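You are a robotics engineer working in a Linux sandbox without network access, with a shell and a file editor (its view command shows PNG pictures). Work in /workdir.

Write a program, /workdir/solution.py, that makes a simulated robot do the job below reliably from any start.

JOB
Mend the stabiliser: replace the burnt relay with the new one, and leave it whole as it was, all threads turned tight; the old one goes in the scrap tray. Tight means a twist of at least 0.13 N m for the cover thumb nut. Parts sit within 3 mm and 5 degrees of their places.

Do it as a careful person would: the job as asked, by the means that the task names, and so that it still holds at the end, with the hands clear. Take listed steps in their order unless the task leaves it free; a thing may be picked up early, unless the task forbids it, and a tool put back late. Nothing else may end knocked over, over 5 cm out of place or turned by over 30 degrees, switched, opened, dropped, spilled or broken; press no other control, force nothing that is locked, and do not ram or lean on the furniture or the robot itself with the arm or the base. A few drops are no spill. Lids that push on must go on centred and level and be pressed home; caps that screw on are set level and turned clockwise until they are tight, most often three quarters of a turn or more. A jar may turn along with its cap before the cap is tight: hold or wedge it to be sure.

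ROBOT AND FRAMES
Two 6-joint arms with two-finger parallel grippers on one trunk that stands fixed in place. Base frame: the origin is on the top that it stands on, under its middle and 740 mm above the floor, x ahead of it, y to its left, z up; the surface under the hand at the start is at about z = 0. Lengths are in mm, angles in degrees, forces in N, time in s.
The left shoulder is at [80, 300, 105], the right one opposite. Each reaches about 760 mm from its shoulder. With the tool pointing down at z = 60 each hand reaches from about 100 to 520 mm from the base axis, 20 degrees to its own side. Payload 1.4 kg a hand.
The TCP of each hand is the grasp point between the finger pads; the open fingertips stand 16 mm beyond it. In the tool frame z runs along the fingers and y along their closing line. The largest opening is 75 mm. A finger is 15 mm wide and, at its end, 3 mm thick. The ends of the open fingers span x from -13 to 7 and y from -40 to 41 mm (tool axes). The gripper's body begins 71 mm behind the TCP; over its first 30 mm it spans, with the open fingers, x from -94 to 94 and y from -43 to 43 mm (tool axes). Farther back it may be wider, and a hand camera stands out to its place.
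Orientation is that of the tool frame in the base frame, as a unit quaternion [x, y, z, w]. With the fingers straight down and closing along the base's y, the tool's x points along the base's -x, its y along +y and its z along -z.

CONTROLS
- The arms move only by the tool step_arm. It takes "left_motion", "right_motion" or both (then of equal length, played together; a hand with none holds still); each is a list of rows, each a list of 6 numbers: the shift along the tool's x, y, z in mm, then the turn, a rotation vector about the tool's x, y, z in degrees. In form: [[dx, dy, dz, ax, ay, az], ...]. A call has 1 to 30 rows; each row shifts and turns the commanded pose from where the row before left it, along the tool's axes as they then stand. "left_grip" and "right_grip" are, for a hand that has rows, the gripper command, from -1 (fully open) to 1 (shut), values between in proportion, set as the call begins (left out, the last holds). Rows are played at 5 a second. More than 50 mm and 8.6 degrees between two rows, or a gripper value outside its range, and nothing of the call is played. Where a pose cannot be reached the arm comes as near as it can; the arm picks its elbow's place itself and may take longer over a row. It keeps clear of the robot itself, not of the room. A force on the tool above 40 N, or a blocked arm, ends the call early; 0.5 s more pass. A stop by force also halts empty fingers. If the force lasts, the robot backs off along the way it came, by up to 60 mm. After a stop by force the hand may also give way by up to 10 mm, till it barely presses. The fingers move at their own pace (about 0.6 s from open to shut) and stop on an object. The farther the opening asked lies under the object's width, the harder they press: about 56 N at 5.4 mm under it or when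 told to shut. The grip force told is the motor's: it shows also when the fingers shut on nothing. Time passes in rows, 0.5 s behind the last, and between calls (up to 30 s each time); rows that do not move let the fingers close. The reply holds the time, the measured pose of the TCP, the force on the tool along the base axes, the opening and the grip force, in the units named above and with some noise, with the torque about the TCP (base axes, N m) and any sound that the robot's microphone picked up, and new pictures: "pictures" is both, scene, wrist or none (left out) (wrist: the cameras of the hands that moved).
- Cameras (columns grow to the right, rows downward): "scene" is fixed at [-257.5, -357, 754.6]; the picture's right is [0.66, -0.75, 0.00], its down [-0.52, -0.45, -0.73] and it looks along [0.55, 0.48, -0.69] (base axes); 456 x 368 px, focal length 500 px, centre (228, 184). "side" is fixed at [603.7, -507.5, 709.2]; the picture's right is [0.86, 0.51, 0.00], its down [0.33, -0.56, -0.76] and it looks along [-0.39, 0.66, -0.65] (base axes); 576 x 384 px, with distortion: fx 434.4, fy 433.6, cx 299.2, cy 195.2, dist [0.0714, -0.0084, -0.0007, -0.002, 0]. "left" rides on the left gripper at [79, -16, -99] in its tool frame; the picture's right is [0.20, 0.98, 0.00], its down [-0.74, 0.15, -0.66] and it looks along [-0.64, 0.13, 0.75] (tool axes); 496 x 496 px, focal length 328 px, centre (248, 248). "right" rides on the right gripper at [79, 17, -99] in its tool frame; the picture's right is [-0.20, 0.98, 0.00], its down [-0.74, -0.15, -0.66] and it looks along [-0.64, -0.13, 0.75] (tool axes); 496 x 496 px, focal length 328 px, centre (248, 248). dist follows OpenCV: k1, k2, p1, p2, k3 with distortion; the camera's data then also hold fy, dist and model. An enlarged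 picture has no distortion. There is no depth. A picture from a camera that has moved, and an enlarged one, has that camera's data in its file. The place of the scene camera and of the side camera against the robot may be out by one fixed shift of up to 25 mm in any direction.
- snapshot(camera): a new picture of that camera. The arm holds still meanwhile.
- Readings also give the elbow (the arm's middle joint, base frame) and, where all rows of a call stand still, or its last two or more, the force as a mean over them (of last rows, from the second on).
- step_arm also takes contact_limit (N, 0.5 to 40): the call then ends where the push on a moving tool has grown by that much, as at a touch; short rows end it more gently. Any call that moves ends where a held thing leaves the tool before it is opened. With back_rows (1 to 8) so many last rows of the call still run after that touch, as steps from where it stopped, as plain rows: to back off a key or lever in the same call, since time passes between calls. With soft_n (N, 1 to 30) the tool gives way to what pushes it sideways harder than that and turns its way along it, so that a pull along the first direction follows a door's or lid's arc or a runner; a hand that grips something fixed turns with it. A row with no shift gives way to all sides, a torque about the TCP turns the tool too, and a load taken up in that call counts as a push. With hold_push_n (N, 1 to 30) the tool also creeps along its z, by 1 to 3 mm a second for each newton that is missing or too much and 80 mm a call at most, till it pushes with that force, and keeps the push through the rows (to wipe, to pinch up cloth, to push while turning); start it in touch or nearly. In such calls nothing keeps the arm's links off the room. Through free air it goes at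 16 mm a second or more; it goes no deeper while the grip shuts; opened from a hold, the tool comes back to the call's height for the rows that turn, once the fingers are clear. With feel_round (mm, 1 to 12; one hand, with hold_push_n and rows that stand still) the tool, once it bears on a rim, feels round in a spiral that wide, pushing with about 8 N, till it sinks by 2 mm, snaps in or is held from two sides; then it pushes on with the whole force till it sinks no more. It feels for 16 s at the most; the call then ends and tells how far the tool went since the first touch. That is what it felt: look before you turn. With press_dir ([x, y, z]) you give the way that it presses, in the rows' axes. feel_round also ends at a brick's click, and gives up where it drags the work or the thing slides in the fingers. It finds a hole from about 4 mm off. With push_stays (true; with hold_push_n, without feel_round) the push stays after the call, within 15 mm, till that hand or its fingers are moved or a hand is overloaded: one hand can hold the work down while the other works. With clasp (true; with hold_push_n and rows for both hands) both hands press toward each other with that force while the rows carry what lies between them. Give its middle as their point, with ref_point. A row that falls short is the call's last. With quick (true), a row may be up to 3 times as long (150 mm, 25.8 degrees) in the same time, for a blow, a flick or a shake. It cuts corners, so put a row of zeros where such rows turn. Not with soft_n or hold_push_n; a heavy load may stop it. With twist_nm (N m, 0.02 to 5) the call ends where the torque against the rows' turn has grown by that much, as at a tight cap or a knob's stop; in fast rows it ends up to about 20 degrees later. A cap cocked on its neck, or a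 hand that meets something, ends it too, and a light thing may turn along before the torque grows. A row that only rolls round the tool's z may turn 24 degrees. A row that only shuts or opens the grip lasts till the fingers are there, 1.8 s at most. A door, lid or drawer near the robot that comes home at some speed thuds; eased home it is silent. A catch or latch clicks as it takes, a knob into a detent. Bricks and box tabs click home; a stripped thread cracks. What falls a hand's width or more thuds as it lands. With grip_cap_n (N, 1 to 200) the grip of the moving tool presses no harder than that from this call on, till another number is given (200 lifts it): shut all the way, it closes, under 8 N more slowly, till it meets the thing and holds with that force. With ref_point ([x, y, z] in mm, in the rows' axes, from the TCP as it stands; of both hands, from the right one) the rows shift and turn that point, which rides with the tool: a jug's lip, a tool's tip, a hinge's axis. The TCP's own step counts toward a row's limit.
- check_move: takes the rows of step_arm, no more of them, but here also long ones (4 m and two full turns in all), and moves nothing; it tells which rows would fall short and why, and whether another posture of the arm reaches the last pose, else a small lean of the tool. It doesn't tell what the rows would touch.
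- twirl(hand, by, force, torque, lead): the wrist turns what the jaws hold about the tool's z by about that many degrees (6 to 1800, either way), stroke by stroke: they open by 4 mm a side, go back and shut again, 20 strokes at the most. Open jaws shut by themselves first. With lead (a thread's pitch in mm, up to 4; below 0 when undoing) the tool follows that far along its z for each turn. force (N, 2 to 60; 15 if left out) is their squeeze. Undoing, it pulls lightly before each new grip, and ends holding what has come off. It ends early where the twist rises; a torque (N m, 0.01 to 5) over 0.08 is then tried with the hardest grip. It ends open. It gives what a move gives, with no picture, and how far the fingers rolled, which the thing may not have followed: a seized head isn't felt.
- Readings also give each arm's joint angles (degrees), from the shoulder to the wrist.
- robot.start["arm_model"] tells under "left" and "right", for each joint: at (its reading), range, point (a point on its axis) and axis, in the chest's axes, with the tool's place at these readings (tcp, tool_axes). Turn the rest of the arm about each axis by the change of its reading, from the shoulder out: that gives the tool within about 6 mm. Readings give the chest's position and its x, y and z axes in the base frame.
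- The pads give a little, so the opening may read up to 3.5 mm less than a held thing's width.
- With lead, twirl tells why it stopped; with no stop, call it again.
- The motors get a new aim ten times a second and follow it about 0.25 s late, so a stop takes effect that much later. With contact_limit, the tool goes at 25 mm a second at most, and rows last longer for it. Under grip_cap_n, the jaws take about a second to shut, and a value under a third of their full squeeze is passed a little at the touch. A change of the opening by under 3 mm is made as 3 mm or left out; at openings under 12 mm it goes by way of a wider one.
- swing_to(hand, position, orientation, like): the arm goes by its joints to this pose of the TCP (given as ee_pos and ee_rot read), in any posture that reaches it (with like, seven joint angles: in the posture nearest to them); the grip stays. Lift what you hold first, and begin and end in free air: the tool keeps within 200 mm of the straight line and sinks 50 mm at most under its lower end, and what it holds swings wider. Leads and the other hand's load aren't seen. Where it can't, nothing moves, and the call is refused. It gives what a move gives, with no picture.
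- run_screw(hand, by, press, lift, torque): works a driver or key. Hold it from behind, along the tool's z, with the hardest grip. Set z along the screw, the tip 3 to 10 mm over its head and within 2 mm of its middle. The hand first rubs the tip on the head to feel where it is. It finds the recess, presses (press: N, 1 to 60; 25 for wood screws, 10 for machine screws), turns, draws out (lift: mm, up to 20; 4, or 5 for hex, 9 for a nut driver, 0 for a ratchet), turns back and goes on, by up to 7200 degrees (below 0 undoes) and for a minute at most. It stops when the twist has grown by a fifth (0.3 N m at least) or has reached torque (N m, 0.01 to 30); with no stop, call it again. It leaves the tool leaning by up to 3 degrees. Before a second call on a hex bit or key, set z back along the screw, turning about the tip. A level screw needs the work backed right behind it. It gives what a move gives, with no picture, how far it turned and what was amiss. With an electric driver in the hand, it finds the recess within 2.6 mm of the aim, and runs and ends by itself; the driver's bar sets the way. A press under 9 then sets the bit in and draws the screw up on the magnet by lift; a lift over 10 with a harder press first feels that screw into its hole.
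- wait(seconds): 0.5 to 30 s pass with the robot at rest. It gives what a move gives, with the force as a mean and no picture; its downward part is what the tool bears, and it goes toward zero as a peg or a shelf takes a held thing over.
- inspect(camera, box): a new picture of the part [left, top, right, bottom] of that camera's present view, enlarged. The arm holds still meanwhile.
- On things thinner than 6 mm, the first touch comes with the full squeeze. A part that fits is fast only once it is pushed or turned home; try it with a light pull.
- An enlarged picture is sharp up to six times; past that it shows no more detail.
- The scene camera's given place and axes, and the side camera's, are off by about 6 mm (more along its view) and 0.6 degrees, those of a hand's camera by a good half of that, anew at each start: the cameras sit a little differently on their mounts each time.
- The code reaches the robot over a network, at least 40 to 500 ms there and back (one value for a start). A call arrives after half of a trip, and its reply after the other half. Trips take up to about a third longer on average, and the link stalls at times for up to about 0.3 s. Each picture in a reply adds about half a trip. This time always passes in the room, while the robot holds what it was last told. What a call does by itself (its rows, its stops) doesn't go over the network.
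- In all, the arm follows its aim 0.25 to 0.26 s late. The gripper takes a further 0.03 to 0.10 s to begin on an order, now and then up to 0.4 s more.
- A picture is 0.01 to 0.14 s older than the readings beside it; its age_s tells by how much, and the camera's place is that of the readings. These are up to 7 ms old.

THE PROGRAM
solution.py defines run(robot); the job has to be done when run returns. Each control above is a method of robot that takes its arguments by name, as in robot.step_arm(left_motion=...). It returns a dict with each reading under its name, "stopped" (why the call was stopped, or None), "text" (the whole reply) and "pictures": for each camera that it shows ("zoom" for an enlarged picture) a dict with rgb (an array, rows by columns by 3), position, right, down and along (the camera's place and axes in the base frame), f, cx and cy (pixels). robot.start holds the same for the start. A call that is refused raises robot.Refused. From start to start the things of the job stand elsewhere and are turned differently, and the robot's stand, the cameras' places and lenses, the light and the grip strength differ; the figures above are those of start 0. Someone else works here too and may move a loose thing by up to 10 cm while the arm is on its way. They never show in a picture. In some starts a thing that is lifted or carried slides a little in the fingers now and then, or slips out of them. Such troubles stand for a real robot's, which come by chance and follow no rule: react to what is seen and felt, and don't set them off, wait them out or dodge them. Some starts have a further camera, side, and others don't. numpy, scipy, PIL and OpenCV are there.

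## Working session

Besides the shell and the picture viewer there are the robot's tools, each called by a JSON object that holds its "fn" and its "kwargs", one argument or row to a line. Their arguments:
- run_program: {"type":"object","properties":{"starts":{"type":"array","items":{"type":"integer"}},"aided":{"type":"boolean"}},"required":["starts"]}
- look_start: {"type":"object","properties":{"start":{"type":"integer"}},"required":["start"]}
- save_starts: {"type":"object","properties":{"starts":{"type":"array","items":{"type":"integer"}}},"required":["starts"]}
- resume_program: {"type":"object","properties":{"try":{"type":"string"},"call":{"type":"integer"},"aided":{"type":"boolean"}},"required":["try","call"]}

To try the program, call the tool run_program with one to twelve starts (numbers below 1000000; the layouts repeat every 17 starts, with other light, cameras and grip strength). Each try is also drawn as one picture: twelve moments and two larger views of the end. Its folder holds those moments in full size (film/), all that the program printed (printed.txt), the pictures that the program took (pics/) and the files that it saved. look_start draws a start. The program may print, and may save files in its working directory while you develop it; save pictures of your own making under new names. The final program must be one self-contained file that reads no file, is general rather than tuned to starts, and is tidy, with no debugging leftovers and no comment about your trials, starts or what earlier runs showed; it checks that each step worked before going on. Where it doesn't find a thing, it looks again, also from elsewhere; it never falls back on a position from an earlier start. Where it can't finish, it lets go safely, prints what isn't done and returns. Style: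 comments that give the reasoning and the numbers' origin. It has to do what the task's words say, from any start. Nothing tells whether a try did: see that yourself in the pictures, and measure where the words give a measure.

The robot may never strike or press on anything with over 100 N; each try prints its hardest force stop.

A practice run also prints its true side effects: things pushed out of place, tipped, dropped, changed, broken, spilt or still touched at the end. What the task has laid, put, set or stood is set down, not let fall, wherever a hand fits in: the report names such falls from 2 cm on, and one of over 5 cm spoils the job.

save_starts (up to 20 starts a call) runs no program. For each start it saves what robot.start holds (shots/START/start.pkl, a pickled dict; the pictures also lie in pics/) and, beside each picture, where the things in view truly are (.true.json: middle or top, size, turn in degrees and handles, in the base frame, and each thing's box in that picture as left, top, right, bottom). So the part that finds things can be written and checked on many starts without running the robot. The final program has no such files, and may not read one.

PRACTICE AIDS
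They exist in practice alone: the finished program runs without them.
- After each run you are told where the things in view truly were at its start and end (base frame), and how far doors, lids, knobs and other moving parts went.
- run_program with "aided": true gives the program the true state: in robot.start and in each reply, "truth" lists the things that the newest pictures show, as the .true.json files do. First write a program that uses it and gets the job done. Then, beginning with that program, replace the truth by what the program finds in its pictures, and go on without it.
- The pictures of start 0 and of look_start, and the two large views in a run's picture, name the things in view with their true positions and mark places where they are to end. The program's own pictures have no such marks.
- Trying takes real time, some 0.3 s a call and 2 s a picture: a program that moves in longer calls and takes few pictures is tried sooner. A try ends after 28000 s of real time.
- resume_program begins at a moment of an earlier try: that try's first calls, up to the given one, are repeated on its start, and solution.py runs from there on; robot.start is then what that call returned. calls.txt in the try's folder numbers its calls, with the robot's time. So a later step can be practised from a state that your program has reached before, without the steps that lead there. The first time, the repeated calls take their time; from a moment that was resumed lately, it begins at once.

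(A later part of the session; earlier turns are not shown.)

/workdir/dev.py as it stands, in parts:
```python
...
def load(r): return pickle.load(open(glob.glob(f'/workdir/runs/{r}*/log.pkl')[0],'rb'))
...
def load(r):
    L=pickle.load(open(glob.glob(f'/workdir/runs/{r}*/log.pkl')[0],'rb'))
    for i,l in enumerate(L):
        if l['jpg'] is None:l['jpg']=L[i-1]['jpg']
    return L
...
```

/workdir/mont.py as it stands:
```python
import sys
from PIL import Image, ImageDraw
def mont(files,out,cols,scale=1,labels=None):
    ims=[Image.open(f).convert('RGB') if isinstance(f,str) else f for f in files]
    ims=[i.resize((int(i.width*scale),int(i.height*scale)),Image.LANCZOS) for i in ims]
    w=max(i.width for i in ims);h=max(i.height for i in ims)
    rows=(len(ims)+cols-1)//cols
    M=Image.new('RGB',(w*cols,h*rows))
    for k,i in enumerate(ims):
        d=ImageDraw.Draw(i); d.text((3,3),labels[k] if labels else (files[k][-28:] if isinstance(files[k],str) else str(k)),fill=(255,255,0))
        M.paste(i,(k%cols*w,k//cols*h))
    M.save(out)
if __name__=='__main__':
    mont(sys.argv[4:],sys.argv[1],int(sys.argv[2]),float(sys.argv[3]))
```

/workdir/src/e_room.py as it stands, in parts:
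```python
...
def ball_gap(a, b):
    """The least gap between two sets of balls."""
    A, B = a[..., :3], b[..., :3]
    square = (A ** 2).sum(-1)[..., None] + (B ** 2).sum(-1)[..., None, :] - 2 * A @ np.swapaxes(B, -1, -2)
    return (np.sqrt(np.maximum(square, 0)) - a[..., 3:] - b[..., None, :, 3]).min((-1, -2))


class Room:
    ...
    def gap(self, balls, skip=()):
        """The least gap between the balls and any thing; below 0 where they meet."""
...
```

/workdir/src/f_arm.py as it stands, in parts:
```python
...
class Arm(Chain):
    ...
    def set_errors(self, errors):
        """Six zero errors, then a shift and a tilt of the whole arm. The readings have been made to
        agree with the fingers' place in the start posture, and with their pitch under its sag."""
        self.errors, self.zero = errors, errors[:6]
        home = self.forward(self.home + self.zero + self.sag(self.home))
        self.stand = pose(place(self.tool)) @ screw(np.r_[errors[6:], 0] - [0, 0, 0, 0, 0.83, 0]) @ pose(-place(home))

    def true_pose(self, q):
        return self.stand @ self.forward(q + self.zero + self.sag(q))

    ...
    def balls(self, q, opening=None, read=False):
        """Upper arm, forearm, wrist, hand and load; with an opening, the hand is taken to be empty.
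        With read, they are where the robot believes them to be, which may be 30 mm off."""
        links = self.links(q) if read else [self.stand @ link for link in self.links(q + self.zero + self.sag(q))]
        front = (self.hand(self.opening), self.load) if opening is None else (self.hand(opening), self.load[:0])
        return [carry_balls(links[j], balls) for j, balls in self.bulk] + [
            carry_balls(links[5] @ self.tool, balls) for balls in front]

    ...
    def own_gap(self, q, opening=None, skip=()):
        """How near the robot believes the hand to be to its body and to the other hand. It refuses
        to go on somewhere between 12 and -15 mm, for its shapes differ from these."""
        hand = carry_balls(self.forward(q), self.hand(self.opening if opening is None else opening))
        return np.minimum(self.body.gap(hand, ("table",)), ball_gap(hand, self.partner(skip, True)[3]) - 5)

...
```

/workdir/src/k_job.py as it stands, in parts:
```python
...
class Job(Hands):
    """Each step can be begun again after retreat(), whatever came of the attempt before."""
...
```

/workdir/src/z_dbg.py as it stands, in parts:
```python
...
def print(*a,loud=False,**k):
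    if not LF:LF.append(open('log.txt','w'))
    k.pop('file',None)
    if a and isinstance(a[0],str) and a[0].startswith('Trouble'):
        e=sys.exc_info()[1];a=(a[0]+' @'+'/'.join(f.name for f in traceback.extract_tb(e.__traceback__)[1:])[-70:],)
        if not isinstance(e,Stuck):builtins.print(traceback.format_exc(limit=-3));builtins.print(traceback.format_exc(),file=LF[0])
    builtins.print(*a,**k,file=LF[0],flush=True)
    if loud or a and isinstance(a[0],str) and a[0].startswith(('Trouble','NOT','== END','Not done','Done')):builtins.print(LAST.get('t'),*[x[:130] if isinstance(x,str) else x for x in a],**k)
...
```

```bash
cd /workdir && grep -v check_hold runs/065_start177/log.txt | grep -n -B25 -A12 "in the way" | cut -c1-220 | head -80; echo; awk '$2>750 && $2<775' runs/065_start177/steps.txt | cut -c1-260
```

```text
80-   bear pull/_lean r [ 242.1 -137.9  102.1] [  0.4   1.9 -12.8] [-0.7 -0.5 -0.3] 34.3 [17.]
81-   bear pull/_lean r [ 242.4 -137.8  102.4] [  1.1   0.9 -14.5] [-0.9 -0.4 -0.5] 34.3 [16.5]
82-   bear pull/_lean r [ 242.9 -138.2  102.5] [ -0.7   0.7 -17.5] [-0.7 -0.5 -0.2] 34.3 [16.1]
83-   bear pull/_lean r [ 242.8 -137.9  102.7] [  0.5  -0.7 -18.9] [-0.9  0.  -0.1] 34.3 [18.2]
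84-   bear pull/_lean r [ 243.2 -138.3  103.2] [  1.5   0.9 -20.3] [-0.3 -0.3  0.2] 34.3 [16.4]
85-   bear pull/_lean r [ 243.5 -138.3  103.7] [ -0.2  -0.2 -23.9] [-0.6 -0.3 -0.1] 34.3 [16.1]
86-   bear pull/_lean r [ 243.2 -138.9  107. ] [ -2.1  -1.3 -22.8] [-0.1  0.   0.4] 34.3 [16.3]
87-   ! 637.2  pop pull/bear
88-   bear pull/_lean r [ 270.8 -111.7  160.4] [ 0.1 -0.8  0.3] [ 0.   0.9 -0.1] 34.3 [16.2]
89-   bear pull/ease/_lean l [ 185.4 -110.7   55.3] [2.7 1.9 4.5] [-0.5 -0.7 -0.1] 0.0 [-0.2]
90-== 7 put it in the scrap tray call 342 t 673.2 real 795
91-   [246] scrap/confirm tray 1.0 78 [ 1.  -1.6  1.5  0.1  0.1 -0.2]
92-   lower scrap/set_down (-5, 4, 3) [-0.7  0.2 -0.2] [ 0.1  1.4 -4.9] [-0.5 -0.5  0.8]
93-  set down [ 243.6 -302.    23.7] 45
94-   [276] scrap/check_tray/confirm tray 1.0 90 [ 0.5 -0.4  1.8  0.1 -0.   0.1]
95-== 8 plug the new relay in call 362 t 704.0 real 836
96-   [277] plug/examine/study new relay 0.89 112 [ 0.6 -0.1 -0.8  0.1 -0.1 -0.1]
97-   [293] identify left new relay [222.6 227.9   0. ] 0.87 112 [223.5 227.6  17.5] 90
98-   [294] plug/examine/study/confirm new relay 0.9 112 [ 0.7  0.  -0.7  0.  -0.1 -0.1]
99-  move new relay left b90 [-0. -5. 29.] [200.  284.7  17.5]
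100-   [295] plug/fetch/pick/confirm new relay 0.82 148 [ 0.9  0.  -0.2 -0.1  0.1 -0.2]
101-   lower plug/fetch/pick (1.5, 6) [0.2 0.2 0.1] [ 0.4  0.6 -0.3] [-0.6  0.3  1.7]
102-   [296] plug/fetch/pick/confirm new relay 0.87 126 [ 0.2 -0.3  0.4 -0.  -0.3 -0.2]
103-   ! 765.2 stopped in row 1 (left hand): the force on the tool passed its limit at 44 N (the readings are from after the stop); the  plug/fetch/leave/set_down/lower
104-   lower plug/fetch/leave/set_down (-5, 4, 3) [-0.1 -0.4  0. ] [-0.   0.4 26. ] [-1.2 -1.8 -1.7]
105:Trouble: something is in the way of the new relay. @plug/fetch/leave/w/set_down
106-   lower hands/put_aside/leave/set_down (-5, 4, 3) [-0.1  0.3  0.1] [ 0.1 -0.1  0.2] [3.1 1.3 6.2]
107-  set down [263.3 407.6  17.5] 90
108-   [355] ecover/empty_hands/put_aside/leave/examine/study new relay 0.93 145 [-0.2 -0.2 -0.  -0.2 -0.   0.1]
109-   [371] identify left new relay [242.4 395.5   0. ] 0.88 145 [242.5 395.3  17.5] 90
110-   [372] mpty_hands/put_aside/leave/examine/study/confirm new relay 0.9 145 [-0.2 -0.2 -0.  -0.1 -0.1  0.1]
111-   [373] plug/examine/study new relay 0.93 146 [-0.6 -0.1 -0.1 -0.1  0.2 -0. ]
112-   [389] identify left new relay [242.5 395.3   0. ] 0.89 146 [242.8 394.9  17.5] 90
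113-   [390] plug/examine/study/confirm new relay 0.92 146 [-0.7 -0.1 -0.1 -0.1  0.2 -0. ]
114-  move new relay left b90 [-0. -5. 29.] [300.  415.3  17.5]
115-   [391] plug/fetch/pick/confirm new relay 0.94 152 [ 0.9  0.3  0.8  0.  -0.3  0.2]
116-   lower plug/fetch/pick (1.5, 6) [0.  0.3 0. ] [0.3 0.3 1.3] [ 0.2 -0.5  1.2]
117-   [392] plug/fetch/pick/confirm new relay 0.92 127 [ 0.5 -0.3 -0.6 -0.1 -0.4 -0.3]

386 751.7 plug/fetch/leave/set_down/move l n2 p[198.2, 313.1, 34.6] f[0.9, -1.8, 2.4] o35.0 q[ 12 -25   0 145  63  89 -80] | left joints allow a turn about the tool's z of: [30.0, -60.0]
387 752.9 plug/fetch/leave/set_down/lower l n1 p[198.8, 313.0, 32.2] f[-2.6, 0.1, 4.4] o34.3 q[ 12 -24   0 145  62  89 -80] | left joints allow a turn about the tool's z of: [30.0, -60.0]
388 754.1 plug/fetch/leave/set_down/lower l n1 p[198.8, 313.2, 32.0] f[-3.8, -3.8, 8.8] o34.3 q[ 12 -24   0 145  62  89 -80] | left joints allow a turn about the tool's z of: [30.0, -60.0]
389 755.4 plug/fetch/leave/set_down/lower l n1 p[199.0, 312.9, 31.9] f[-0.8, -0.8, 13.7] o34.3 q[ 12 -24   0 145  62  89 -79] | left joints allow a turn about the tool's z of: [30.0, -60.0]
390 756.6 plug/fetch/leave/set_down/lower l n1 p[199.1, 312.9, 31.8] f[-0.1, -0.6, 16.7] o34.3 q[ 12 -24   0 145  62  89 -79] | left joints allow a turn about the tool's z of: [30.0, -60.0]
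391 757.9 plug/fetch/leave/set_down/lower l n1 p[198.8, 312.6, 30.7] f[-2.6, -0.4, 18.9] o34.3 q[ 12 -24   0 145  62  89 -79] | left joints allow a turn about the tool's z of: [30.0, -60.0]
392 759.0 plug/fetch/leave/set_down/lower l n1 p[199.1, 312.8, 30.7] f[-0.7, -2.1, 22.5] o34.3 q[ 12 -24   0 145  61  89 -79] | left joints allow a turn about the tool's z of: [30.0, -60.0]
393 760.1 plug/fetch/leave/set_down/lower l n1 p[198.9, 313.3, 30.0] f[-0.3, -2.8, 25.4] o34.3 q[ 12 -24   0 146  61  90 -79] | left joints allow a turn about the tool's z of: [30.0, -60.0]
394 761.4 plug/fetch/leave/set_down/lower l n1 p[197.8, 313.3, 29.4] f[-4.9, -1.7, 30.6] o34.3 q[ 12 -24   0 146  61  90 -79] | left joints allow a turn about the tool's z of: [30.0, -60.0]
395 762.6 plug/fetch/leave/set_down/lower l n1 p[197.5, 313.4, 29.0] f[-4.6, -3.3, 32.3] o34.3 q[ 12 -24   0 146  61  90 -79] | left joints allow a turn about the tool's z of: [30.0, -60.0]
396 763.8 plug/fetch/leave/set_down/lower l n1 p[198.0, 313.3, 28.6] f[-6.8, -3.3, 36.4] o34.3 q[ 12 -24   0 146  61  90 -79] | left joints allow a turn about the tool's z of: [30.0, -60.0]
397 765.2 plug/fetch/leave/set_down/lower l n1 p[197.8, 313.5, 32.0] f[-2.8, 0.3, 4.7] o34.3 q[ 12 -24   0 145  62  90 -80] | left joints allow a turn about the tool's z of: [30.0, -60.0] / stops so far: 1, the hardest at 44 N / stopped in row 1 (left hand): t
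398 766.4 plug/fetch/leave/set_down/lower l n1 p[198.3, 313.2, 31.9] f[-2.7, 1.0, 7.5] o34.3 q[ 12 -24   0 145  62  90 -79] | left joints allow a turn about the tool's z of: [30.0, -60.0] / stops so far: 1, the hardest at 44 N
399 767.6 plug/fetch/leave/set_down/lower l n1 p[198.2, 313.5, 31.2] f[-3.4, -1.2, 11.3] o34.3 q[ 12 -24   0 145  62  89 -79] | left joints allow a turn about the tool's z of: [30.0, -60.0] / stops so far: 1, the hardest at 44 N
400 769.3 plug/fetch/leave/set_down/lower/lean l n4 p[200.2, 313.3, 46.9] f[-1.2, -1.8, -1.7] o34.3 q[ 12 -25   0 142  66  90 -79] | left joints allow a turn about the tool's z of: [30.0, -60.0] / stops so far: 1, the hardest at 44 N
401 770.9 recover/retreat/rest r n3 p[240.8, -361.0, 234.8] f[-0.5, 0.2, -0.3] o74.9 q[-19 -24   0  98  81  90   1] | right joints allow a turn about the tool's z of: [130.0, -130.0] / stops so far: 1, the hardest at 44 N
402 772.1 recover/retreat/lift/move l n1 p[199.7, 313.2, 53.8] f[0.4, -0.5, -3.1] o34.3 q[ 12 -26   0 141  68  89 -79] | left joints allow a turn about the tool's z of: [30.0, -70.0] / stops so far: 1, the hardest at 44 N
403 773.4 recover/retreat/lift/move l n1 p[200.9, 312.8, 62.9] f[-1.0, 0.2, -2.8] o34.3 q[ 12 -26   0 139  70  90 -79] | left joints allow a turn about the tool's z of: [30.0, -220.0] / stops so far: 1, the hardest at 44 N
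404 774.8 recover/retreat/lift/move l n2 p[200.8, 312.9, 73.0] f[-0.8, 0.1, -3.3] o34.3 q[ 12 -26   0 136  72  89 -79] | left joints allow a turn about the tool's z of: [30.0, -220.0] / stops so far: 1, the hardest at 44 N
```

```bash
cd /workdir && grep -v check_hold runs/065_start165/log.txt | grep -n -B18 -A12 "in the way" | cut -c1-220 | head -60; echo; awk '$2>588 && $2<610' runs/065_start165/steps.txt | cut -c1-260
```

```text
93-   ! 498.4  pop pull/bear
94-   bear pull/_lean r [247.   -9.8 157.1] [-2.6 -3.1 -3.4] [-1.  -0.3  0. ] 34.3 [18.8]
95-   bear pull/ease/_lean l [264.8  46.6 115.9] [ 1.3 -2.2  8.3] [-0.7  0.1  0.5] 0.0 [-1.7]
96-   bear pull/ease/_lean l [264.6  45.6 118.2] [ 0.9 -0.7  1.4] [-0.1 -0.3  0.2] 0.0 [-1.8]
97-== 7 put it in the scrap tray call 324 t 514.1 real 634
98-   [303] scrap/confirm tray 1.0 68 [-0.8  0.1  0.8 -0.   0.1  0. ]
99-   lower scrap/set_down (-5, 4, 3) [-0.9 -0.1  0.4] [ 0.7  1.9 -3.2] [1.5 0.  0.2]
100-  set down [ 237.2 -198.7   23.7] 45
101-   [333] scrap/check_tray/confirm tray 1.0 92 [ 1.1 -1.1  0.8 -0.1 -0.1 -0.3]
102-== 8 plug the new relay in call 346 t 538.9 real 666
103-   [334] plug/examine/study new relay 0.78 115 [ 0.7 -1.2 -0.7  0.1  0.2  0. ]
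104-   [350] identify left new relay [112.5 119.2   0. ] 0.77 115 [111.8 118.5  17.5] 90
105-   [351] plug/examine/study/confirm new relay 0.76 115 [ 0.6 -1.3 -0.7  0.1  0.2 -0. ]
106-  move new relay right b100 [-0.  -4.9 28.1] [113.3  92.3  17.5]
107-   [352] plug/fetch/pick/confirm new relay 0.92 126 [-0.1 -0.1 -0.1 -0.   0.1  0.3]
108-   lower plug/fetch/pick (1.5, 6) [-0.2  0.1  0.1] [0.1 1.2 1.2] [ 0.5 -1.1  0.4]
109-   [353] plug/fetch/pick/confirm new relay 0.88 103 [ 0.7 -0.   0.2 -0.1  0.   0.2]
110-   lower plug/fetch/leave/set_down (-5, 4, 3) [ 0.5 -0.  -0.8] [-0.3  0.7 14.4] [ 0.1 -5.9  2.3]
111:Trouble: something is in the way of the new relay. @plug/fetch/leave/w/set_down
112-   lower hands/put_aside/leave/set_down (-5, 4, 3) [0.3 0.2 0.1] [-0.2 -0.7  0.6] [ 0.9 -1.3  6. ]
113-  set down [ 190.2 -488.3   17.5] 90
114-   [412] ecover/empty_hands/put_aside/leave/examine/study new relay 0.93 128 [-0.5 -0.5  0.3 -0.4  0.3  0. ]
115-   [428] identify right new relay [ 205.6 -507.7    0. ] 0.92 128 [ 206.2 -507.8   17.5] 90
116-   [429] mpty_hands/put_aside/leave/examine/study/confirm new relay 0.93 128 [-0.5 -0.5  0.4 -0.3  0.3 -0. ]
117-   [430] plug/examine/study new relay 0.92 128 [-1.3 -0.5  0.  -0.4 -0.3 -0. ]
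118-   [446] identify right new relay [ 206.2 -507.7    0. ] 0.92 128 [ 207.4 -507.    17.5] 90
119-   [447] plug/examine/study/confirm new relay 0.94 128 [-1.3 -0.4  0.  -0.3 -0.3 -0. ]
120-  move new relay right b60 [-0.  -4.3 31.5] [223.3 210.4  24. ]
121-   [448] plug/fetch/pick/confirm new relay 0.97 105 [ 0.3 -0.9 -2.   0.   0.1  0.1]
122-   lower plug/fetch/pick (1.5, 6) [-0.3 -0.3 -0.1] [ 0.1  1.2 -2.5] [-1.8  0.5  1.9]
123-   [449] plug/fetch/pick/confirm new relay 0.89 87 [ 0.2 -0.4 -0.1  0.   0.   0.1]

378 591.1 plug/fetch/leave/set_down/carry_over/go r n20 p[78.9, 112.3, 74.0] f[0.5, 0.5, 1.4] o34.3 q[ 88  29   0  79  64  80 -60] | right joints allow a turn about the tool's z of: [190.0, -50.0]
380 593.4 plug/fetch/leave/set_down/move r n2 p[78.4, 113.9, 38.4] f[0.4, -0.2, 3.6] o34.7 q[ 88  32   0  83  59  80 -60] | right joints allow a turn about the tool's z of: [180.0, -50.0]
381 594.2 plug/fetch/leave/set_down/lower r n1 p[78.8, 113.9, 38.4] f[0.8, 2.7, 6.2] o34.3 q[ 88  32   0  83  58  80 -60] | right joints allow a turn about the tool's z of: [180.0, -50.0]
382 595.1 plug/fetch/leave/set_down/lower r n1 p[79.1, 113.8, 38.1] f[1.0, 4.0, 7.4] o34.3 q[ 88  32   0  83  58  80 -60] | right joints allow a turn about the tool's z of: [180.0, -50.0]
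383 595.9 plug/fetch/leave/set_down/lower r n1 p[78.9, 113.7, 37.9] f[0.3, 2.1, 7.5] o34.3 q[ 88  32   0  83  58  80 -60] | right joints allow a turn about the tool's z of: [180.0, -50.0]
384 596.8 plug/fetch/leave/set_down/lower r n1 p[78.9, 113.6, 37.7] f[0.7, 1.8, 10.2] o34.3 q[ 88  32   0  83  58  80 -60] | right joints allow a turn about the tool's z of: [180.0, -50.0]
385 597.6 plug/fetch/leave/set_down/lower r n1 p[78.7, 113.6, 37.7] f[0.0, 3.2, 10.6] o34.3 q[ 89  32   0  83  58  80 -60] | right joints allow a turn about the tool's z of: [180.0, -50.0]
386 598.6 plug/fetch/leave/set_down/lower r n1 p[79.8, 113.5, 37.6] f[0.1, 0.9, 10.4] o34.3 q[ 88  31   0  83  58  80 -60] | right joints allow a turn about the tool's z of: [180.0, -50.0]
387 599.4 plug/fetch/leave/set_down/lower r n1 p[78.8, 113.6, 37.5] f[0.2, 2.4, 12.0] o34.3 q[ 89  31   0  83  58  80 -60] | right joints allow a turn about the tool's z of: [180.0, -50.0]
388 600.3 plug/fetch/leave/set_down/lower r n1 p[79.2, 113.5, 37.3] f[0.3, -1.3, 11.8] o34.3 q[ 88  31   0  83  58  80 -60] | right joints allow a turn about the tool's z of: [190.0, -50.0]
389 601.1 plug/fetch/leave/set_down/lower r n1 p[79.2, 113.6, 37.2] f[-0.1, 2.1, 14.7] o34.3 q[ 88  31   0  83  58  80 -60] | right joints allow a turn about the tool's z of: [190.0, -50.0]
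390 602.0 plug/fetch/leave/set_down/lower r n1 p[79.5, 113.6, 36.7] f[-0.8, -0.2, 15.0] o34.3 q[ 88  31   0  83  58  80 -60] | right joints allow a turn about the tool's z of: [10.0, -50.0]
391 602.9 plug/fetch/leave/set_down/lower r n1 p[78.6, 113.6, 36.7] f[-0.5, -1.4, 15.4] o34.3 q[ 89  31   0  84  58  80 -60] | right joints allow a turn about the tool's z of: [0.0, -40.0]
392 604.3 plug/fetch/leave/set_down/lower/lean r n4 p[79.1, 113.8, 38.0] f[0.1, -5.9, 2.3] o34.3 q[ 89  32   0  82  60  80 -61] | right joints allow a turn about the tool's z of: [190.0, -50.0]
393 605.6 recover/retreat/rest l n3 p[243.7, 358.2, 229.9] f[-0.3, 0.4, -0.6] o74.5 q[-18 -22   0  97  83  90   1] | left joints allow a turn about the tool's z of: [130.0, -130.0]
394 606.4 recover/retreat/lift/move r n1 p[79.6, 110.5, 38.8] f[0.3, -5.9, -0.6] o34.3 q[ 88  33   0  81  61  80 -61] | right joints allow a turn about the tool's z of: [190.0, -50.0]
395 607.5 recover/retreat/lift/move r n2 p[80.7, 111.0, 45.8] f[-0.8, -1.4, -1.4] o34.3 q[ 88  33   0  79  63  80 -61] | right joints allow a turn about the tool's z of: [190.0, -50.0]
396 608.5 recover/retreat/lift/move r n2 p[79.7, 112.6, 55.2] f[-0.1, 1.6, -3.0] o34.3 q[ 89  33   0  77  65  80 -61] | right joints allow a turn about the tool's z of: [190.0, -50.0]
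397 609.8 recover/retreat/lift/move r n3 p[79.2, 112.6, 78.2] f[0.1, -0.2, -4.2] o34.3 q[ 89  31   0  75  68  80 -61] | right joints allow a turn about the tool's z of: [190.0, -50.0]
```

```bash
cd /workdir && cat dev.py | head -50; grep -n "check_hold" runs/065_start177/log.txt | sed -n 1,400p | awk -F'[][]' '$2>=296 && $2<=330' | cut -c1-160 | head -8; grep -n -E "set down|found|DROP|Trouble|==" runs/065_start177/log.txt | cut -c1-200
```

```text
import glob,pickle,sys
from PIL import Image
from mont import mont
exec(''.join(open(f).read() for f in sorted(glob.glob('/workdir/src/[a-y]_*.py'))))
np.set_printoptions(precision=2,suppress=True,linewidth=170)
def show(view,items,sc=1,gamma=.7):
    im=(255*(np.clip(view.rgb,0,255)/255.)**gamma).astype(np.uint8)
    im[(view.hidden>0)&(cv2.erode(view.hidden,np.ones((3,3)))==0)]=(255,0,255)
    if sc!=1: im=cv2.resize(im,None,fx=sc,fy=sc,interpolation=cv2.INTER_CUBIC)
    for shape,T in items:
        loc=inv(view.T)@T
        f=edge_profiles(view,loc,shape(inv(loc)[:3,3]),8)
        if f is None: continue
        off,tr=edge_offsets(f[0],f[1],1.5)
        for uv,o,t in zip(f[4],off,tr):
            col=(0,255,0) if t>0 and abs(o)<1.2 else (255,0,0)
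            cv2.circle(im,tuple(int(x) for x in ((uv+.5)*sc-.5)*16),14,col,-1,cv2.LINE_AA,4)
    return Image.fromarray(im)
def load(r): return pickle.load(open(glob.glob(f'/workdir/runs/{r}*/log.pkl')[0],'rb'))
def keepmask(view,T,edges):
    X = carry(T, edges[:, :3]);uv = view.pixel(X)
    along = view.pixel(X + 0.01 * edges[:, 3:6] @ T[:3, :3].T) - uv
    return (X[:, 2] > 20) & view.shows(uv) & (np.linalg.norm(along, axis=1) * X[:, 2] > 0.002 * view.f)
def refine(groups,D,sig,gates=(3,3,2,2,1.5,1.5,1.2,1.2),verbose=True):
    """groups: dicts(views=[(view,shape(eye,D))],T,cov,[T0]); D: dict of params; sig: dict of prior sigmas"""
    names=list(sig);D=dict(D);D0=dict(D);n=len(names)
    for g in groups: g.setdefault('T0',g['T'].copy())
    for gate in gates:
        S=np.diag([1/sig[k]**2 for k in names]);b=S@np.array([D0[k]-D[k] for k in names]);back=[];rs=[]
        for g in groups:
            Js,Ks,os,ws=[],[],[],[]
            for v,shape in g['views']:
                loc=inv(v.T)@g['T'];eye=inv(loc)[:3,3];E=shape(eye,D)
                f=edge_profiles(v,loc,E,int(max(10,3*gate)))
                if f is None: continue
                keep=keepmask(v,loc,E);off,tr=edge_offsets(f[0],f[1],gate);K=np.zeros((len(off),n))
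                for i,k in enumerate(names):
                    for h in(.01,-.01):
                        E2=shape(eye,{**D,k:D[k]+h})
                        if E2.shape==E.shape:
                            d=((v.pixel(carry(loc,E2[keep,:3]))-f[4])*f[5]).sum(1)/h
                            if abs(d).max()<200:K[:,i]=d;break
                Js.append(f[2]);Ks.append(K);os.append(off);ws.append(f[3]*tr/(1+(off/(.5*gate))**2)**2)
            if not Js: back.append(None);continue
            J,K,o,w=map(np.concatenate,(Js,Ks,os,ws));rs.append((w@o**2,w.sum()))
            P=np.linalg.inv(g['cov']);H=J.T@(w[:,None]*J)+P;C=J.T@(w[:,None]*K);r=J.T@(w*o)-P@unscrew(inv(g['T0'])@g['T'])
            Hi=np.linalg.inv(H);S+=K.T@(w[:,None]*K)-C.T@Hi@C;b+=K.T@(w*o)-C.T@Hi@r;back.append((Hi,C,r))
        d=np.linalg.solve(S,b)
        for k,x in zip(names,d):D[k]+=x
        for g,bk in zip(groups,back):
194:   [297] plug/fetch/leave/set_down/carry_over/check_hold new relay 0.92 89 [ 0.3  0.   0.4  0.  -0.1  0.1]
195:   [298] plug/fetch/leave/set_down/carry_over/check_hold new relay 0.92 89 [ 0.3  0.   0.4  0.  -0.1  0.1]
196:   [299] plug/fetch/leave/set_down/carry_over/check_hold new relay 0.92 89 [  0.3  -7.1  -8.8 -14.   -0.1   0.1]
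197:   [300] plug/fetch/leave/set_down/carry_over/check_hold new relay 0.92 89 [ 0.3 -0.  -8.6  0.  -0.1  0.1]
198:   [301] plug/fetch/leave/set_down/carry_over/check_hold new relay 0.92 89 [ 0.3  6.8 -6.7 14.  -0.1  0.1]
199:   [302] plug/fetch/leave/set_down/carry_over/check_hold new relay 0.27 106 [  0.1  -1.2 -11.  -11.4  -0.3   0.1]
200:   [303] plug/fetch/leave/set_down/carry_over/check_hold new relay 0.28 102 [ 0.2 -2.2 -8.  -9.7  0.  -0.2]
201:   [304] plug/fetch/leave/set_down/carry_over/check_hold new relay 0.92 89 [ 0.3 -3.2 -6.7 14.  -0.1  0. ]
1:== 0 survey the table call 0 t 0 real 0
11:== 1 find the parts call 77 t 149.6 real 122
22:== 2 undo the first nut call 98 t 179.2 real 159
38:  set down [350. 100.   0.] 0
40:== 3 undo the second nut call 168 t 325.6 real 340
56:  set down [ 400. -500.    0.] 0
58:== 4 take the cover off call 236 t 468.4 real 520
93:  set down [500.  300.  -45.6] 0
95:== 5 look inside call 279 t 538.9 real 608
101:== 6 pull the burnt relay call 289 t 553.4 real 622
123:== 7 put it in the scrap tray call 342 t 673.2 real 795
184:  set down [ 243.6 -302.    23.7] 45
186:== 8 plug the new relay in call 362 t 704.0 real 836
225:Trouble: something is in the way of the new relay. @plug/fetch/leave/w/set_down
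256:  set down [263.3 407.6  17.5] 90
297:  set down [300.  415.3  17.5] 90
474:== 9 put the cover on call 564 t 1022.1 real 1208
482:Trouble: the cover slipped out of the fingers. @put_cover_on/fetch/lift/move/follow/trace/play/play
487:  found cover 1067.8 [ 531.7 -288.9   38.2] -34 truth ([496.0, 302.0, 53.0], -40.0, 0)
488:Trouble: the cover lies where no hand can take it. @put_cover_on/take_cover_off/fetch/w/next_move
493:  found cover 1084.0 [ 521.7 -276.    52.5] -33 truth ([496.0, 302.0, 53.0], -40.0, 0)
494:Trouble: the cover lies where no hand can take it. @put_cover_on/take_cover_off/fetch/w/next_move
500:  found cover 1123.6 [496.9 300.7  38.2] 50 truth ([496.0, 302.0, 53.0], -40.0, 0)
570:== 10 tighten the first nut call 673 t 1223.5 real 1449
597:== 11 tighten the second nut call 761 t 1405.5 real 1677
605:DROP second nut screw_on/insert/move [ 286.3 -162.5  152.5]
606:Trouble: the second nut slipped out of the fingers. @<lambda>/screw_on/insert/move/follow/trace/play/play
609:  found cover 1467.0 [250.4 -89.6  83.8] 0 truth ([253.0, -90.0, 99.0], -90.0, 0)
614:  found second nut 1475.5 [ 258.3 -150.4  128.5] 180 truth 
622:  set down [ 303.2 -494.4   11.2] 90
633:  set down [ 300.3 -498.4    1.9] 15
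663:== 12 clear the hands call 965 t 1784.6 real 2087
664:== END call 970 t 1796.4 real 2093
```

```bash
cd /workdir && grep -n "check_hold" runs/065_start165/log.txt | awk -F'[][]' '$2>=353 && $2<=360' | cut -c1-160 | head -8; grep -n -E "set down|found|DROP|Trouble|==" runs/065_start165/log.txt | cut -c1-200; ls runs/065_start165 runs/065_start165/film
```

```text
199:   [354] plug/fetch/leave/set_down/carry_over/check_hold new relay 0.94 77 [ 0.4  0.  -0.5 -0.1 -0.4 -0. ]
200:   [355] plug/fetch/leave/set_down/carry_over/check_hold new relay 0.94 77 [ 0.4 -0.  -0.5 -0.1 -0.4 -0. ]
201:   [356] plug/fetch/leave/set_down/carry_over/check_hold new relay 0.94 77 [ 0.4  5.1 10.3 13.9 -0.4 -0.1]
202:   [357] plug/fetch/leave/set_down/carry_over/check_hold new relay 0.94 77 [ 0.4 -1.6  8.3 -0.1 -0.4 -0. ]
203:   [358] plug/fetch/leave/set_down/carry_over/check_hold new relay 0.56 85 [ 0.4  0.9  7.   3.2 -0.3  0.1]
204:   [359] plug/fetch/leave/set_down/carry_over/check_hold new relay 0.47 82 [ 0.4  2.4  9.8  5.  -0.1 -0.2]
205:   [360] plug/fetch/leave/set_down/carry_over/check_hold new relay 0.39 94 [ 0.3  2.9  7.1  0.9 -0.2  0.1]
1:== 0 survey the table call 0 t 0 real 0
11:== 1 find the parts call 77 t 115.1 real 103
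22:== 2 undo the first nut call 98 t 137.0 real 134
36:Trouble: the first nut slipped out of the fingers. @>/undo/put_aside/leave/w/set_down/carry_over/go/follow/trace/play/play
39:  found cover 254.7 [252.7  10.1  83.8] 0 truth ([253.0, 10.0, 99.0], -90.0, 0)
44:  found first nut 259.1 [356.2 182.    6.5] -7 truth 
45:== 3 undo the second nut call 165 t 259.1 real 283
61:  set down [ 400. -200.    0.] 0
63:== 4 take the cover off call 234 t 382.6 real 440
98:  set down [ 500.  -450.   -45.6] 0
100:== 5 look inside call 266 t 424.1 real 492
106:== 6 pull the burnt relay call 279 t 440.9 real 508
128:== 7 put it in the scrap tray call 324 t 514.1 real 634
189:  set down [ 237.2 -198.7   23.7] 45
191:== 8 plug the new relay in call 346 t 538.9 real 666
229:Trouble: something is in the way of the new relay. @plug/fetch/leave/w/set_down
260:  set down [ 190.2 -488.3   17.5] 90
439:== 9 put the cover on call 538 t 776.1 real 953
509:== 10 tighten the first nut call 598 t 846.4 real 1039
517:DROP first nut screw_on/insert/move [216.7  82.4 151.2]
518:Trouble: the first nut slipped out of the fingers. @<lambda>/screw_on/insert/move/follow/trace/play/play
521:  found cover 896.6 [252.1   9.9  83.8] 0 truth ([252.0, 10.0, 99.0], -90.0, 0)
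526:  found first nut 900.1 [217.7  80.7 128.7] 8 truth 
533:Trouble: the first nut isn't on its stud. @<lambda>/screw_on/undo/w/stroke
536:  found cover 955.3 [251.8   9.8  83.8] 0 truth ([252.0, 10.0, 99.0], -90.0, 0)
541:  found first nut 958.4 [217.7  80.1 128.7] 24 truth 
546:Trouble: the first nut isn't on its stud. @<lambda>/screw_on/undo/w/stroke
549:  found cover 994.8 [252.9  10.8  83.8] 0 truth ([254.0, 11.0, 99.0], -90.0, 0)
554:  found first nut 997.7 [220.   81.2 128.7] -15 truth 
560:Trouble: the first nut isn't on its stud. @<lambda>/screw_on/undo/w/stroke
563:  found cover 1043.2 [253.4  11.1  83.8] 0 truth ([253.0, 11.0, 99.0], -90.0, 0)
568:  found first nut 1046.0 [219.4  80.1 128.6] -6 truth 
582:  set down [250. 350.   0.] 0
610:== 11 tighten the second nut call 879 t 1287.6 real 1567
615:DROP second nut screw_on/fetch/lift/move [ 400.8 -199.    45.9]
616:Trouble: the second nut slipped out of the fingers. @<lambda>/screw_on/fetch/lift/move/follow/trace/play/play
619:  found cover 1326.7 [253.   10.9  83.8] 0 truth ([253.0, 11.0, 99.0], -90.0, 0)
624:  found second nut 1336.8 [ 401.2 -198.6    6.4] 0 truth 
651:== 12 clear the hands call 991 t 1473.1 real 1790
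652:== END call 996 t 1482.5 real 1795
runs/065_start165:
calls.txt
film
film.png
log.pkl
log.txt
pics
printed.txt
solution.py
states.pkl
steps.txt

runs/065_start165/film:
00_0s.png
01_68s.png
02_115s.png
03_209s.png
04_376s.png
05_571s.png
06_707s.png
07_897s.png
08_1036s.png
09_1286s.png
10_1327s.png
11_1483s.png
```

```bash
cd /workdir && sed -n 50,100p dev.py; python3 dev.py 065_start177 297 && cp v/a.png v/b.png && python3 dev.py 065_start165 354 && cp v/a.png v/c.png && python3 mont.py v/a.png 2 1 v/b.png v/c.png runs/065_start177/film/0[56]*.png
```

```text
        for g,bk in zip(groups,back):
            if bk:g['T']=g['T']@screw(bk[0]@(bk[2]-bk[1]@d));g['post']=bk[0]
    rs=np.array(rs).sum(0);sd=np.sqrt(np.diag(np.linalg.inv(S)))
    if verbose:print('rms',round(np.sqrt(rs[0]/rs[1]),3),' '.join(f'{k}={D[k]:.2f}({s:.2f})' for k,s in zip(names,sd)))
    return D
def load(r):
    L=pickle.load(open(glob.glob(f'/workdir/runs/{r}*/log.pkl')[0],'rb'))
    for i,l in enumerate(L):
        if l['jpg'] is None:l['jpg']=L[i-1]['jpg']
    return L
def asview(l):
    v=View.__new__(View);v.rgb=cv2.imdecode(l['jpg'],1).astype(np.float32);v.h,v.w=v.rgb.shape[:2];v.f=l['f'];v.c=l['c'];v.T=l['T'].copy();v.tool=l['tool']
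    v.hidden=np.unpackbits(l['hidden'])[:v.h*v.w].reshape(v.h,v.w).copy();return v
def shows(r,idx=None,cols=4,sc=.9,out='v/a.png'):
    L=load(r);ims=[];lab=[]
    for i in (idx or range(len(L))):
        l=L[i];ims.append(show(asview(l),[(lambda e:l['edges'].astype(float),l['fit'])] if 'fit' in l else []));lab.append(f"{i} {l['tag'][-50:]} {l.get('quality',0):.2f}")
    mont(ims,out,cols,sc,lab)
if __name__=='__main__' and len(sys.argv)>2: shows(sys.argv[1],[int(x) for x in sys.argv[2:]],min(4,len(sys.argv)-2),.8 if len(sys.argv)>5 else 1)
```

View /workdir/v/a.png

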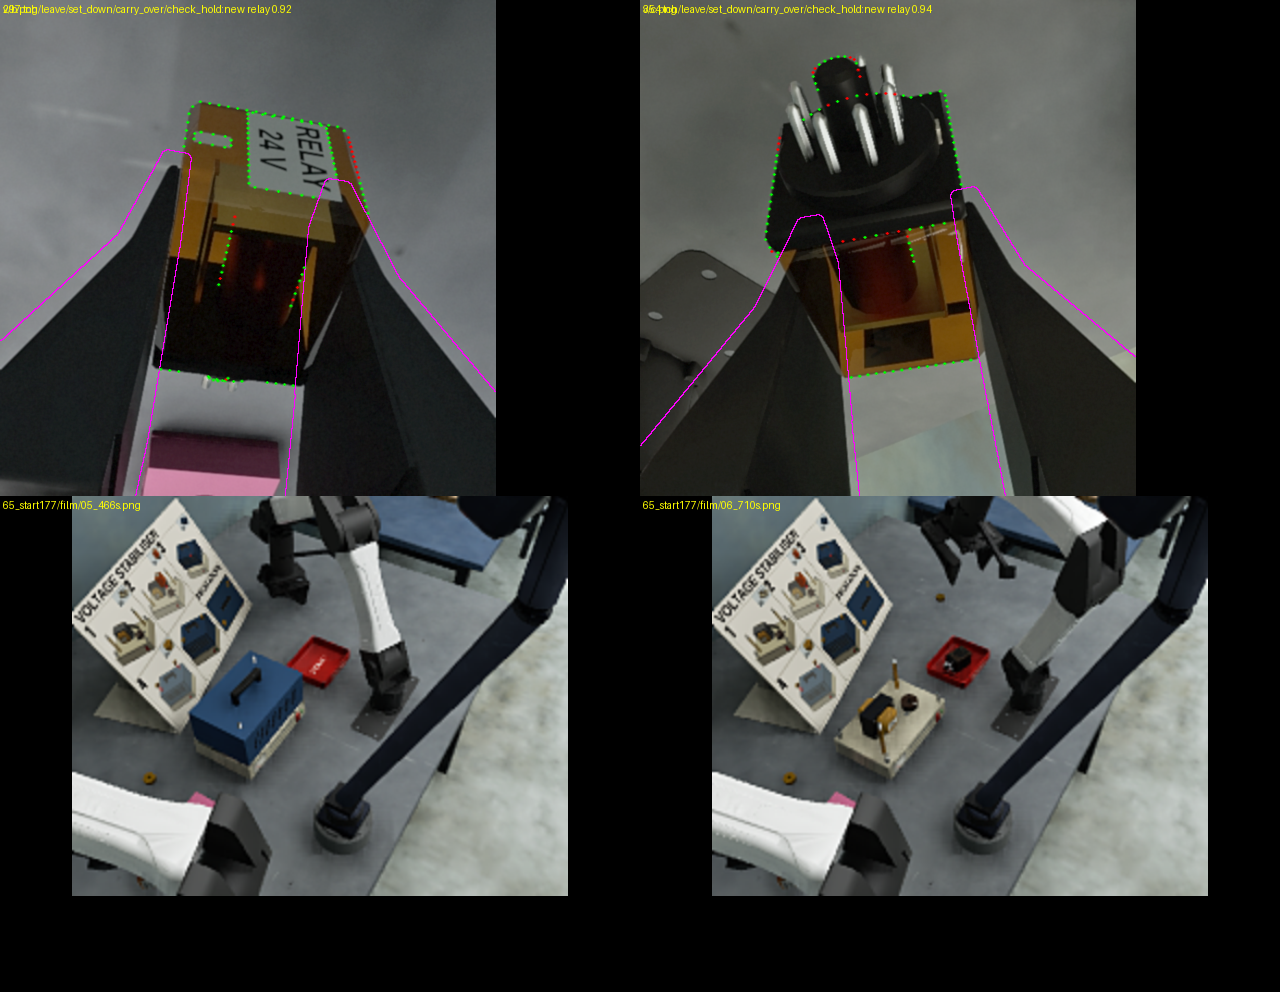

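```bash
cd /workdir && ls x | head -80; sed -n 1,25p x/c5.py; cat src/d_chain.py
```

```text
b1.py
b2.py
b3.py
b4.py
b5.py
b6.py
b7.py
bench.py
body.py
body2.py
body3.py
body4.py
body5.py
body6.py
bodyrows.pkl
c1.py
c2.py
c3.py
c4.py
c5.py
common.py
e1.py
e10.py
e11.py
e12.py
e13.py
e14.py
e15.py
e16.py
e17.py
e2.py
e3.py
e4.py
e5.py
e6.py
e7.py
e8.py
e9.py
h1.py
h2.py
h3.py
h4.py
h4_0.pkl
h4_1.pkl
h5.pkl
h5.py
holds.pkl
i1.py
i2.pkl
i2.py
id1.py
id2.py
j1.py
j2.py
k1.py
l1.py
lf.py
lf2.py
lf3.py
lib0.py
m1.py
m2.py
n1.py
n2.py
n3.py
n4.py
r1.py
r2.py
t1.py
t10.py
t11.py
t2.py
t9.py
exec(open('x/bench.py').read())
from multiprocessing import Pool
def one(a):
    n,seed=a
    j,t=job_for(n,seed);j.fitted.discard('burnt relay');j.room.take('burnt relay');name='new relay'
    t0=time.time();now=j.hindrance(name,j.room[name][None])[0];o=f'L{n} now {now:.1f}'
    P=sorted(j.pushes(name),key=lambda p:p[0])
    for arm in j.arms:
      for c,a,tool,way in [p for p in P if p[1] is arm][:1]:
        o+=f'\n   push {c:.1f} {a.side} {way.round()} tip {carry(tool,16*EZ).round()} z{tool[:3,2].round(2)} x{tool[:3,0].round(2)} there {j.hindrance(name,(pose(way)@j.room[name])[None])[0]:.1f} own {a.own_gap(a.solve(tool)[0],0,("arms",)):.0f} q{a.solve(tool)[0].round()}'
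    return o+f' ({time.time()-t0:.0f}s)'
for r in Pool(2).map(one,[(16,s) for s in (17,2,3,4,5,6)]+[(6,1),(15,1)]):print(r)

# -------------------------------------------------------------- kinematics

def tool_pose(p, yaw, tilt=0.0, roll=0.0):
    """Fingers down at p, tipped by tilt towards the heading yaw and rolled about themselves."""
    return pose(p) @ spin(z=yaw) @ spin(y=180 - np.asarray(tilt)) @ spin(z=roll)


class Chain:
    """An arm's geometry: a turret, three joints that pitch, one that swings the hand sideways and
    one that rolls it. The last two axes meet in the wrist, so the joints can be solved directly."""

    def __init__(self, start, side):
        model = start["arm_model"][side]
        self.joints = [i for i, (low, high) in enumerate(model["range"]) if high > low]
        chest = pose(start["chest position"], np.array(start["chest axes"]).T)
        self.home = np.array(model["at"])[self.joints]
        self.low, self.high = np.array(model["range"])[self.joints].T
        self.points = points = carry(chest, np.array(model["point"])[self.joints])
        self.axes = axes = unit(np.array(model["axis"])[self.joints] @ chest[:3, :3].T)
        self.tool = chest @ pose(model["tcp"], turn(rotvec(np.array(model["tool_axes"]).T)))
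        self.base = points[0] * [1, 1, 0]
        self.twists = np.zeros((6, 4, 4))
        self.twists[:, :3, :3] = np.cross(np.eye(3), axes[:, None])
        self.twists[:, :3, 3] = np.cross(points, axes)
        self.wrist = points[5] + axes[5] * ((points[4] - points[5]) @ axes[5])
        self.lengths = norm(np.diff([*points[1:4], self.wrist], axis=0), axis=1)
        self.signs = np.sign([axes[0, 2], 1, 1, 1, axes[4] @ np.cross(self.tool[:3, 2], axes[3]),
                              axes[5] @ self.tool[:3, 2]])
        self.offsets = self.home - self.signs * self.angles(self.tool)[0]

    def links(self, q):
        """What the joint angles q do to each link, from where it is in the model's own posture."""
        a = np.radians(q - self.home)[..., None, None]
        steps = np.eye(4) + np.sin(a) * self.twists + (1 - np.cos(a)) * (self.twists @ self.twists)
        links = [steps[..., 0, :, :]]
        for j in range(1, 6):
            links.append(links[-1] @ steps[..., j, :, :])
        return links

    def forward(self, q):
        return self.links(q)[5] @ self.tool

    def angles(self, T):
        """The six angles of the posture with the elbow up, and by how many mm the arm is too short."""
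        wrist, z = carry(T @ inv(self.tool), self.wrist), T[..., :3, 2]
        yaw = heading(wrist - self.base)
        out, across = bearing(yaw), bearing(yaw + 90)
        swing = np.arcsin(np.clip((z * across).sum(-1), -1, 1))
        pitch = np.arctan2((z * out).sum(-1), z[..., 2]) % (2 * np.pi)
        upper, fore, last = self.lengths
        r = norm((wrist - self.base)[..., :2], axis=-1) - last * np.sin(pitch)
        r = r - norm((self.points[1] - self.base)[:2])
        h = wrist[..., 2] - last * np.cos(pitch) - self.points[1, 2]
        span = np.hypot(r, h)
        elbow = np.arccos(np.clip((span ** 2 - upper ** 2 - fore ** 2) / (2 * upper * fore), -1, 1))
        shoulder = np.arctan2(r, h) - np.arctan2(fore * np.sin(elbow), upper + fore * np.cos(elbow))
        roll = np.arctan2((T[..., :3, 0] * across).sum(-1), (T[..., :3, 1] * across).sum(-1))
        angles = np.degrees([shoulder, elbow, pitch - shoulder - elbow, swing, roll])
        return np.stack([yaw, *angles], -1), np.maximum(span - upper - fore, 0)

    def backward(self, T):
        angles, short = self.angles(T)
        return self.offsets + self.signs * angles, short

    def slack(self, q):
        """How many degrees the joint nearest to its end stop has left."""
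        return np.minimum(q - self.low, self.high - q).min(-1)
```

```bash
cd /workdir && cat > x/s1.py <<'EOF'
exec(open('dev.py').read().split("if __name__")[0])
class R: pass
def job_of(run,k):
    st=pickle.load(open(glob.glob(f'runs/{run}*/states.pkl')[0],'rb'))[k]
    r=R();r.start=st['start'];j=Job(r);j.room.things=dict(st['things']);j.room.table=st['table']
    for a,d in zip(j.arms,st['arms']):a.__dict__.update(d);a.set_errors(a.errors)
    j.__dict__.update(st['more']);return j
def report(j,a,q,opening=34.3):
    q=np.array(q,float)
    for read in(False,True):
        B=a.balls(q,opening,read)[:4]
        for nm,b in zip(('upper','fore','wrist','hand'),B):
            g={t:round(float(j.room.gap(b,[x for x in j.room.things if x!=t]+['table']))) for t in j.room.things}
            print(read,nm,{k:v for k,v in g.items() if v<45},'table',round(float((b[:,2]-b[:,3]).min())), 'vs upper',round(float(ball_gap(b,B[0]))))
    print('gap',a.gap(q,opening,('new relay','arms')),'own',a.own_gap(q,opening,('arms',)),a.low,a.high)
    T=a.true_pose(q);print(T)
if __name__=='__main__' or 1:
  if 'NOMAIN' not in globals():
    j=job_of('065_start177',8);report(j,j.arms[0],[12,-24,145,62,89,-80])
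    j=job_of('065_start165',8);report(j,j.arms[1],[88,32,83,58,80,-60])
EOF
python3 -c "exec(open('x/s1.py').read())"; grep -h "q\[" runs/06[35]*/steps.txt | sed 's/.*q\[\([^]]*\)\].*/\1/' | awk '{print $4}' | sort -n | uniq -c | tail -12
```

```text
False upper {'left': 6} table 141 vs upper -88
False fore {} table 235 vs upper -26
False wrist {} table 159 vs upper 86
False hand {'left': 30, 'new relay': 21} table 15 vs upper 71
True upper {'left': 4} table 139 vs upper -88
True fore {} table 233 vs upper -26
True wrist {} table 157 vs upper 85
True hand {'left': 33, 'new relay': 19} table 14 vs upper 67
gap 14.741030145216236 own 18.138013724626227 [-148.  -88.    2.  -88.    2. -118.] [173. 118. 175.  88. 178. 118.]
[[  0.01   1.    -0.01 198.4 ]
 [  1.    -0.01  -0.01 312.29]
 [ -0.01  -0.01  -1.    32.15]
 [  0.     0.     0.     1.  ]]
False upper {'right': 7} table 135 vs upper -88
False fore {} table 240 vs upper -26
False wrist {} table 165 vs upper 199
False hand {'foot': 32, 'new relay': -17, 'chassis': 31} table 16 vs upper 215
True upper {'right': 6} table 134 vs upper -88
True fore {} table 242 vs upper -26
True wrist {} table 166 vs upper 200
True hand {'foot': 30, 'new relay': -9, 'chassis': 35} table 17 vs upper 220
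gap 16.09522327881758 own 29.841812959084365 [-148.  -88.    2.  -88.    2. -118.] [173. 118. 175.  88. 178. 118.]
[[  0.85  -0.51  -0.15  92.28]
 [ -0.5   -0.86   0.09 107.91]
 [ -0.18  -0.    -0.98  33.29]
 [  0.     0.     0.     1.  ]]
     70 146
     56 147
     37 148
     15 149
     14 150
     16 151
     19 152
     11 153
     13 154
     14 155
     21 156
      1 157
```

```bash
cd /workdir && sed -n 226,229p runs/065_start177/log.txt | cut -c1-200; sed -n 230,233p runs/065_start165/log.txt | cut -c1-200; python3 dev.py 065_start177 297 326 && cp v/a.png v/b.png && python3 dev.py 065_start165 354 383 && cp v/a.png v/c.png && python3 mont.py v/a.png 1 1 v/b.png v/c.png
```

```text
   [326] s/put_aside/leave/set_down/carry_over/check_hold new relay 0.35 89 [ 0.   0.1 -0.  -0.   0.  -0.1]
   [327] s/put_aside/leave/set_down/carry_over/check_hold new relay 0.92 104 [-0.1 15.6  0.1  0.9  0.2 -0.1]
   [328] s/put_aside/leave/set_down/carry_over/check_hold new relay 0.92 104 [ -0.1   8.  -12.9 -13.1   0.2  -0.1]
   [329] s/put_aside/leave/set_down/carry_over/check_hold new relay 0.92 104 [-0.1 15.5 -8.9  0.9  0.2 -0.1]
   [383] s/put_aside/leave/set_down/carry_over/check_hold new relay 0.43 79 [-0.1  0.4  0.2  0.4  0.2  0. ]
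   [384] s/put_aside/leave/set_down/carry_over/check_hold new relay 0.76 93 [-0.2 17.5  2.3  1.6  0.2  0.1]
   [385] s/put_aside/leave/set_down/carry_over/check_hold new relay 0.38 94 [ 0.1 13.8  7.6  9.2  0.   0.1]
   [386] s/put_aside/leave/set_down/carry_over/check_hold new relay 0.86 96 [-0.1 16.8 11.   3.4  0.1  0.2]
```

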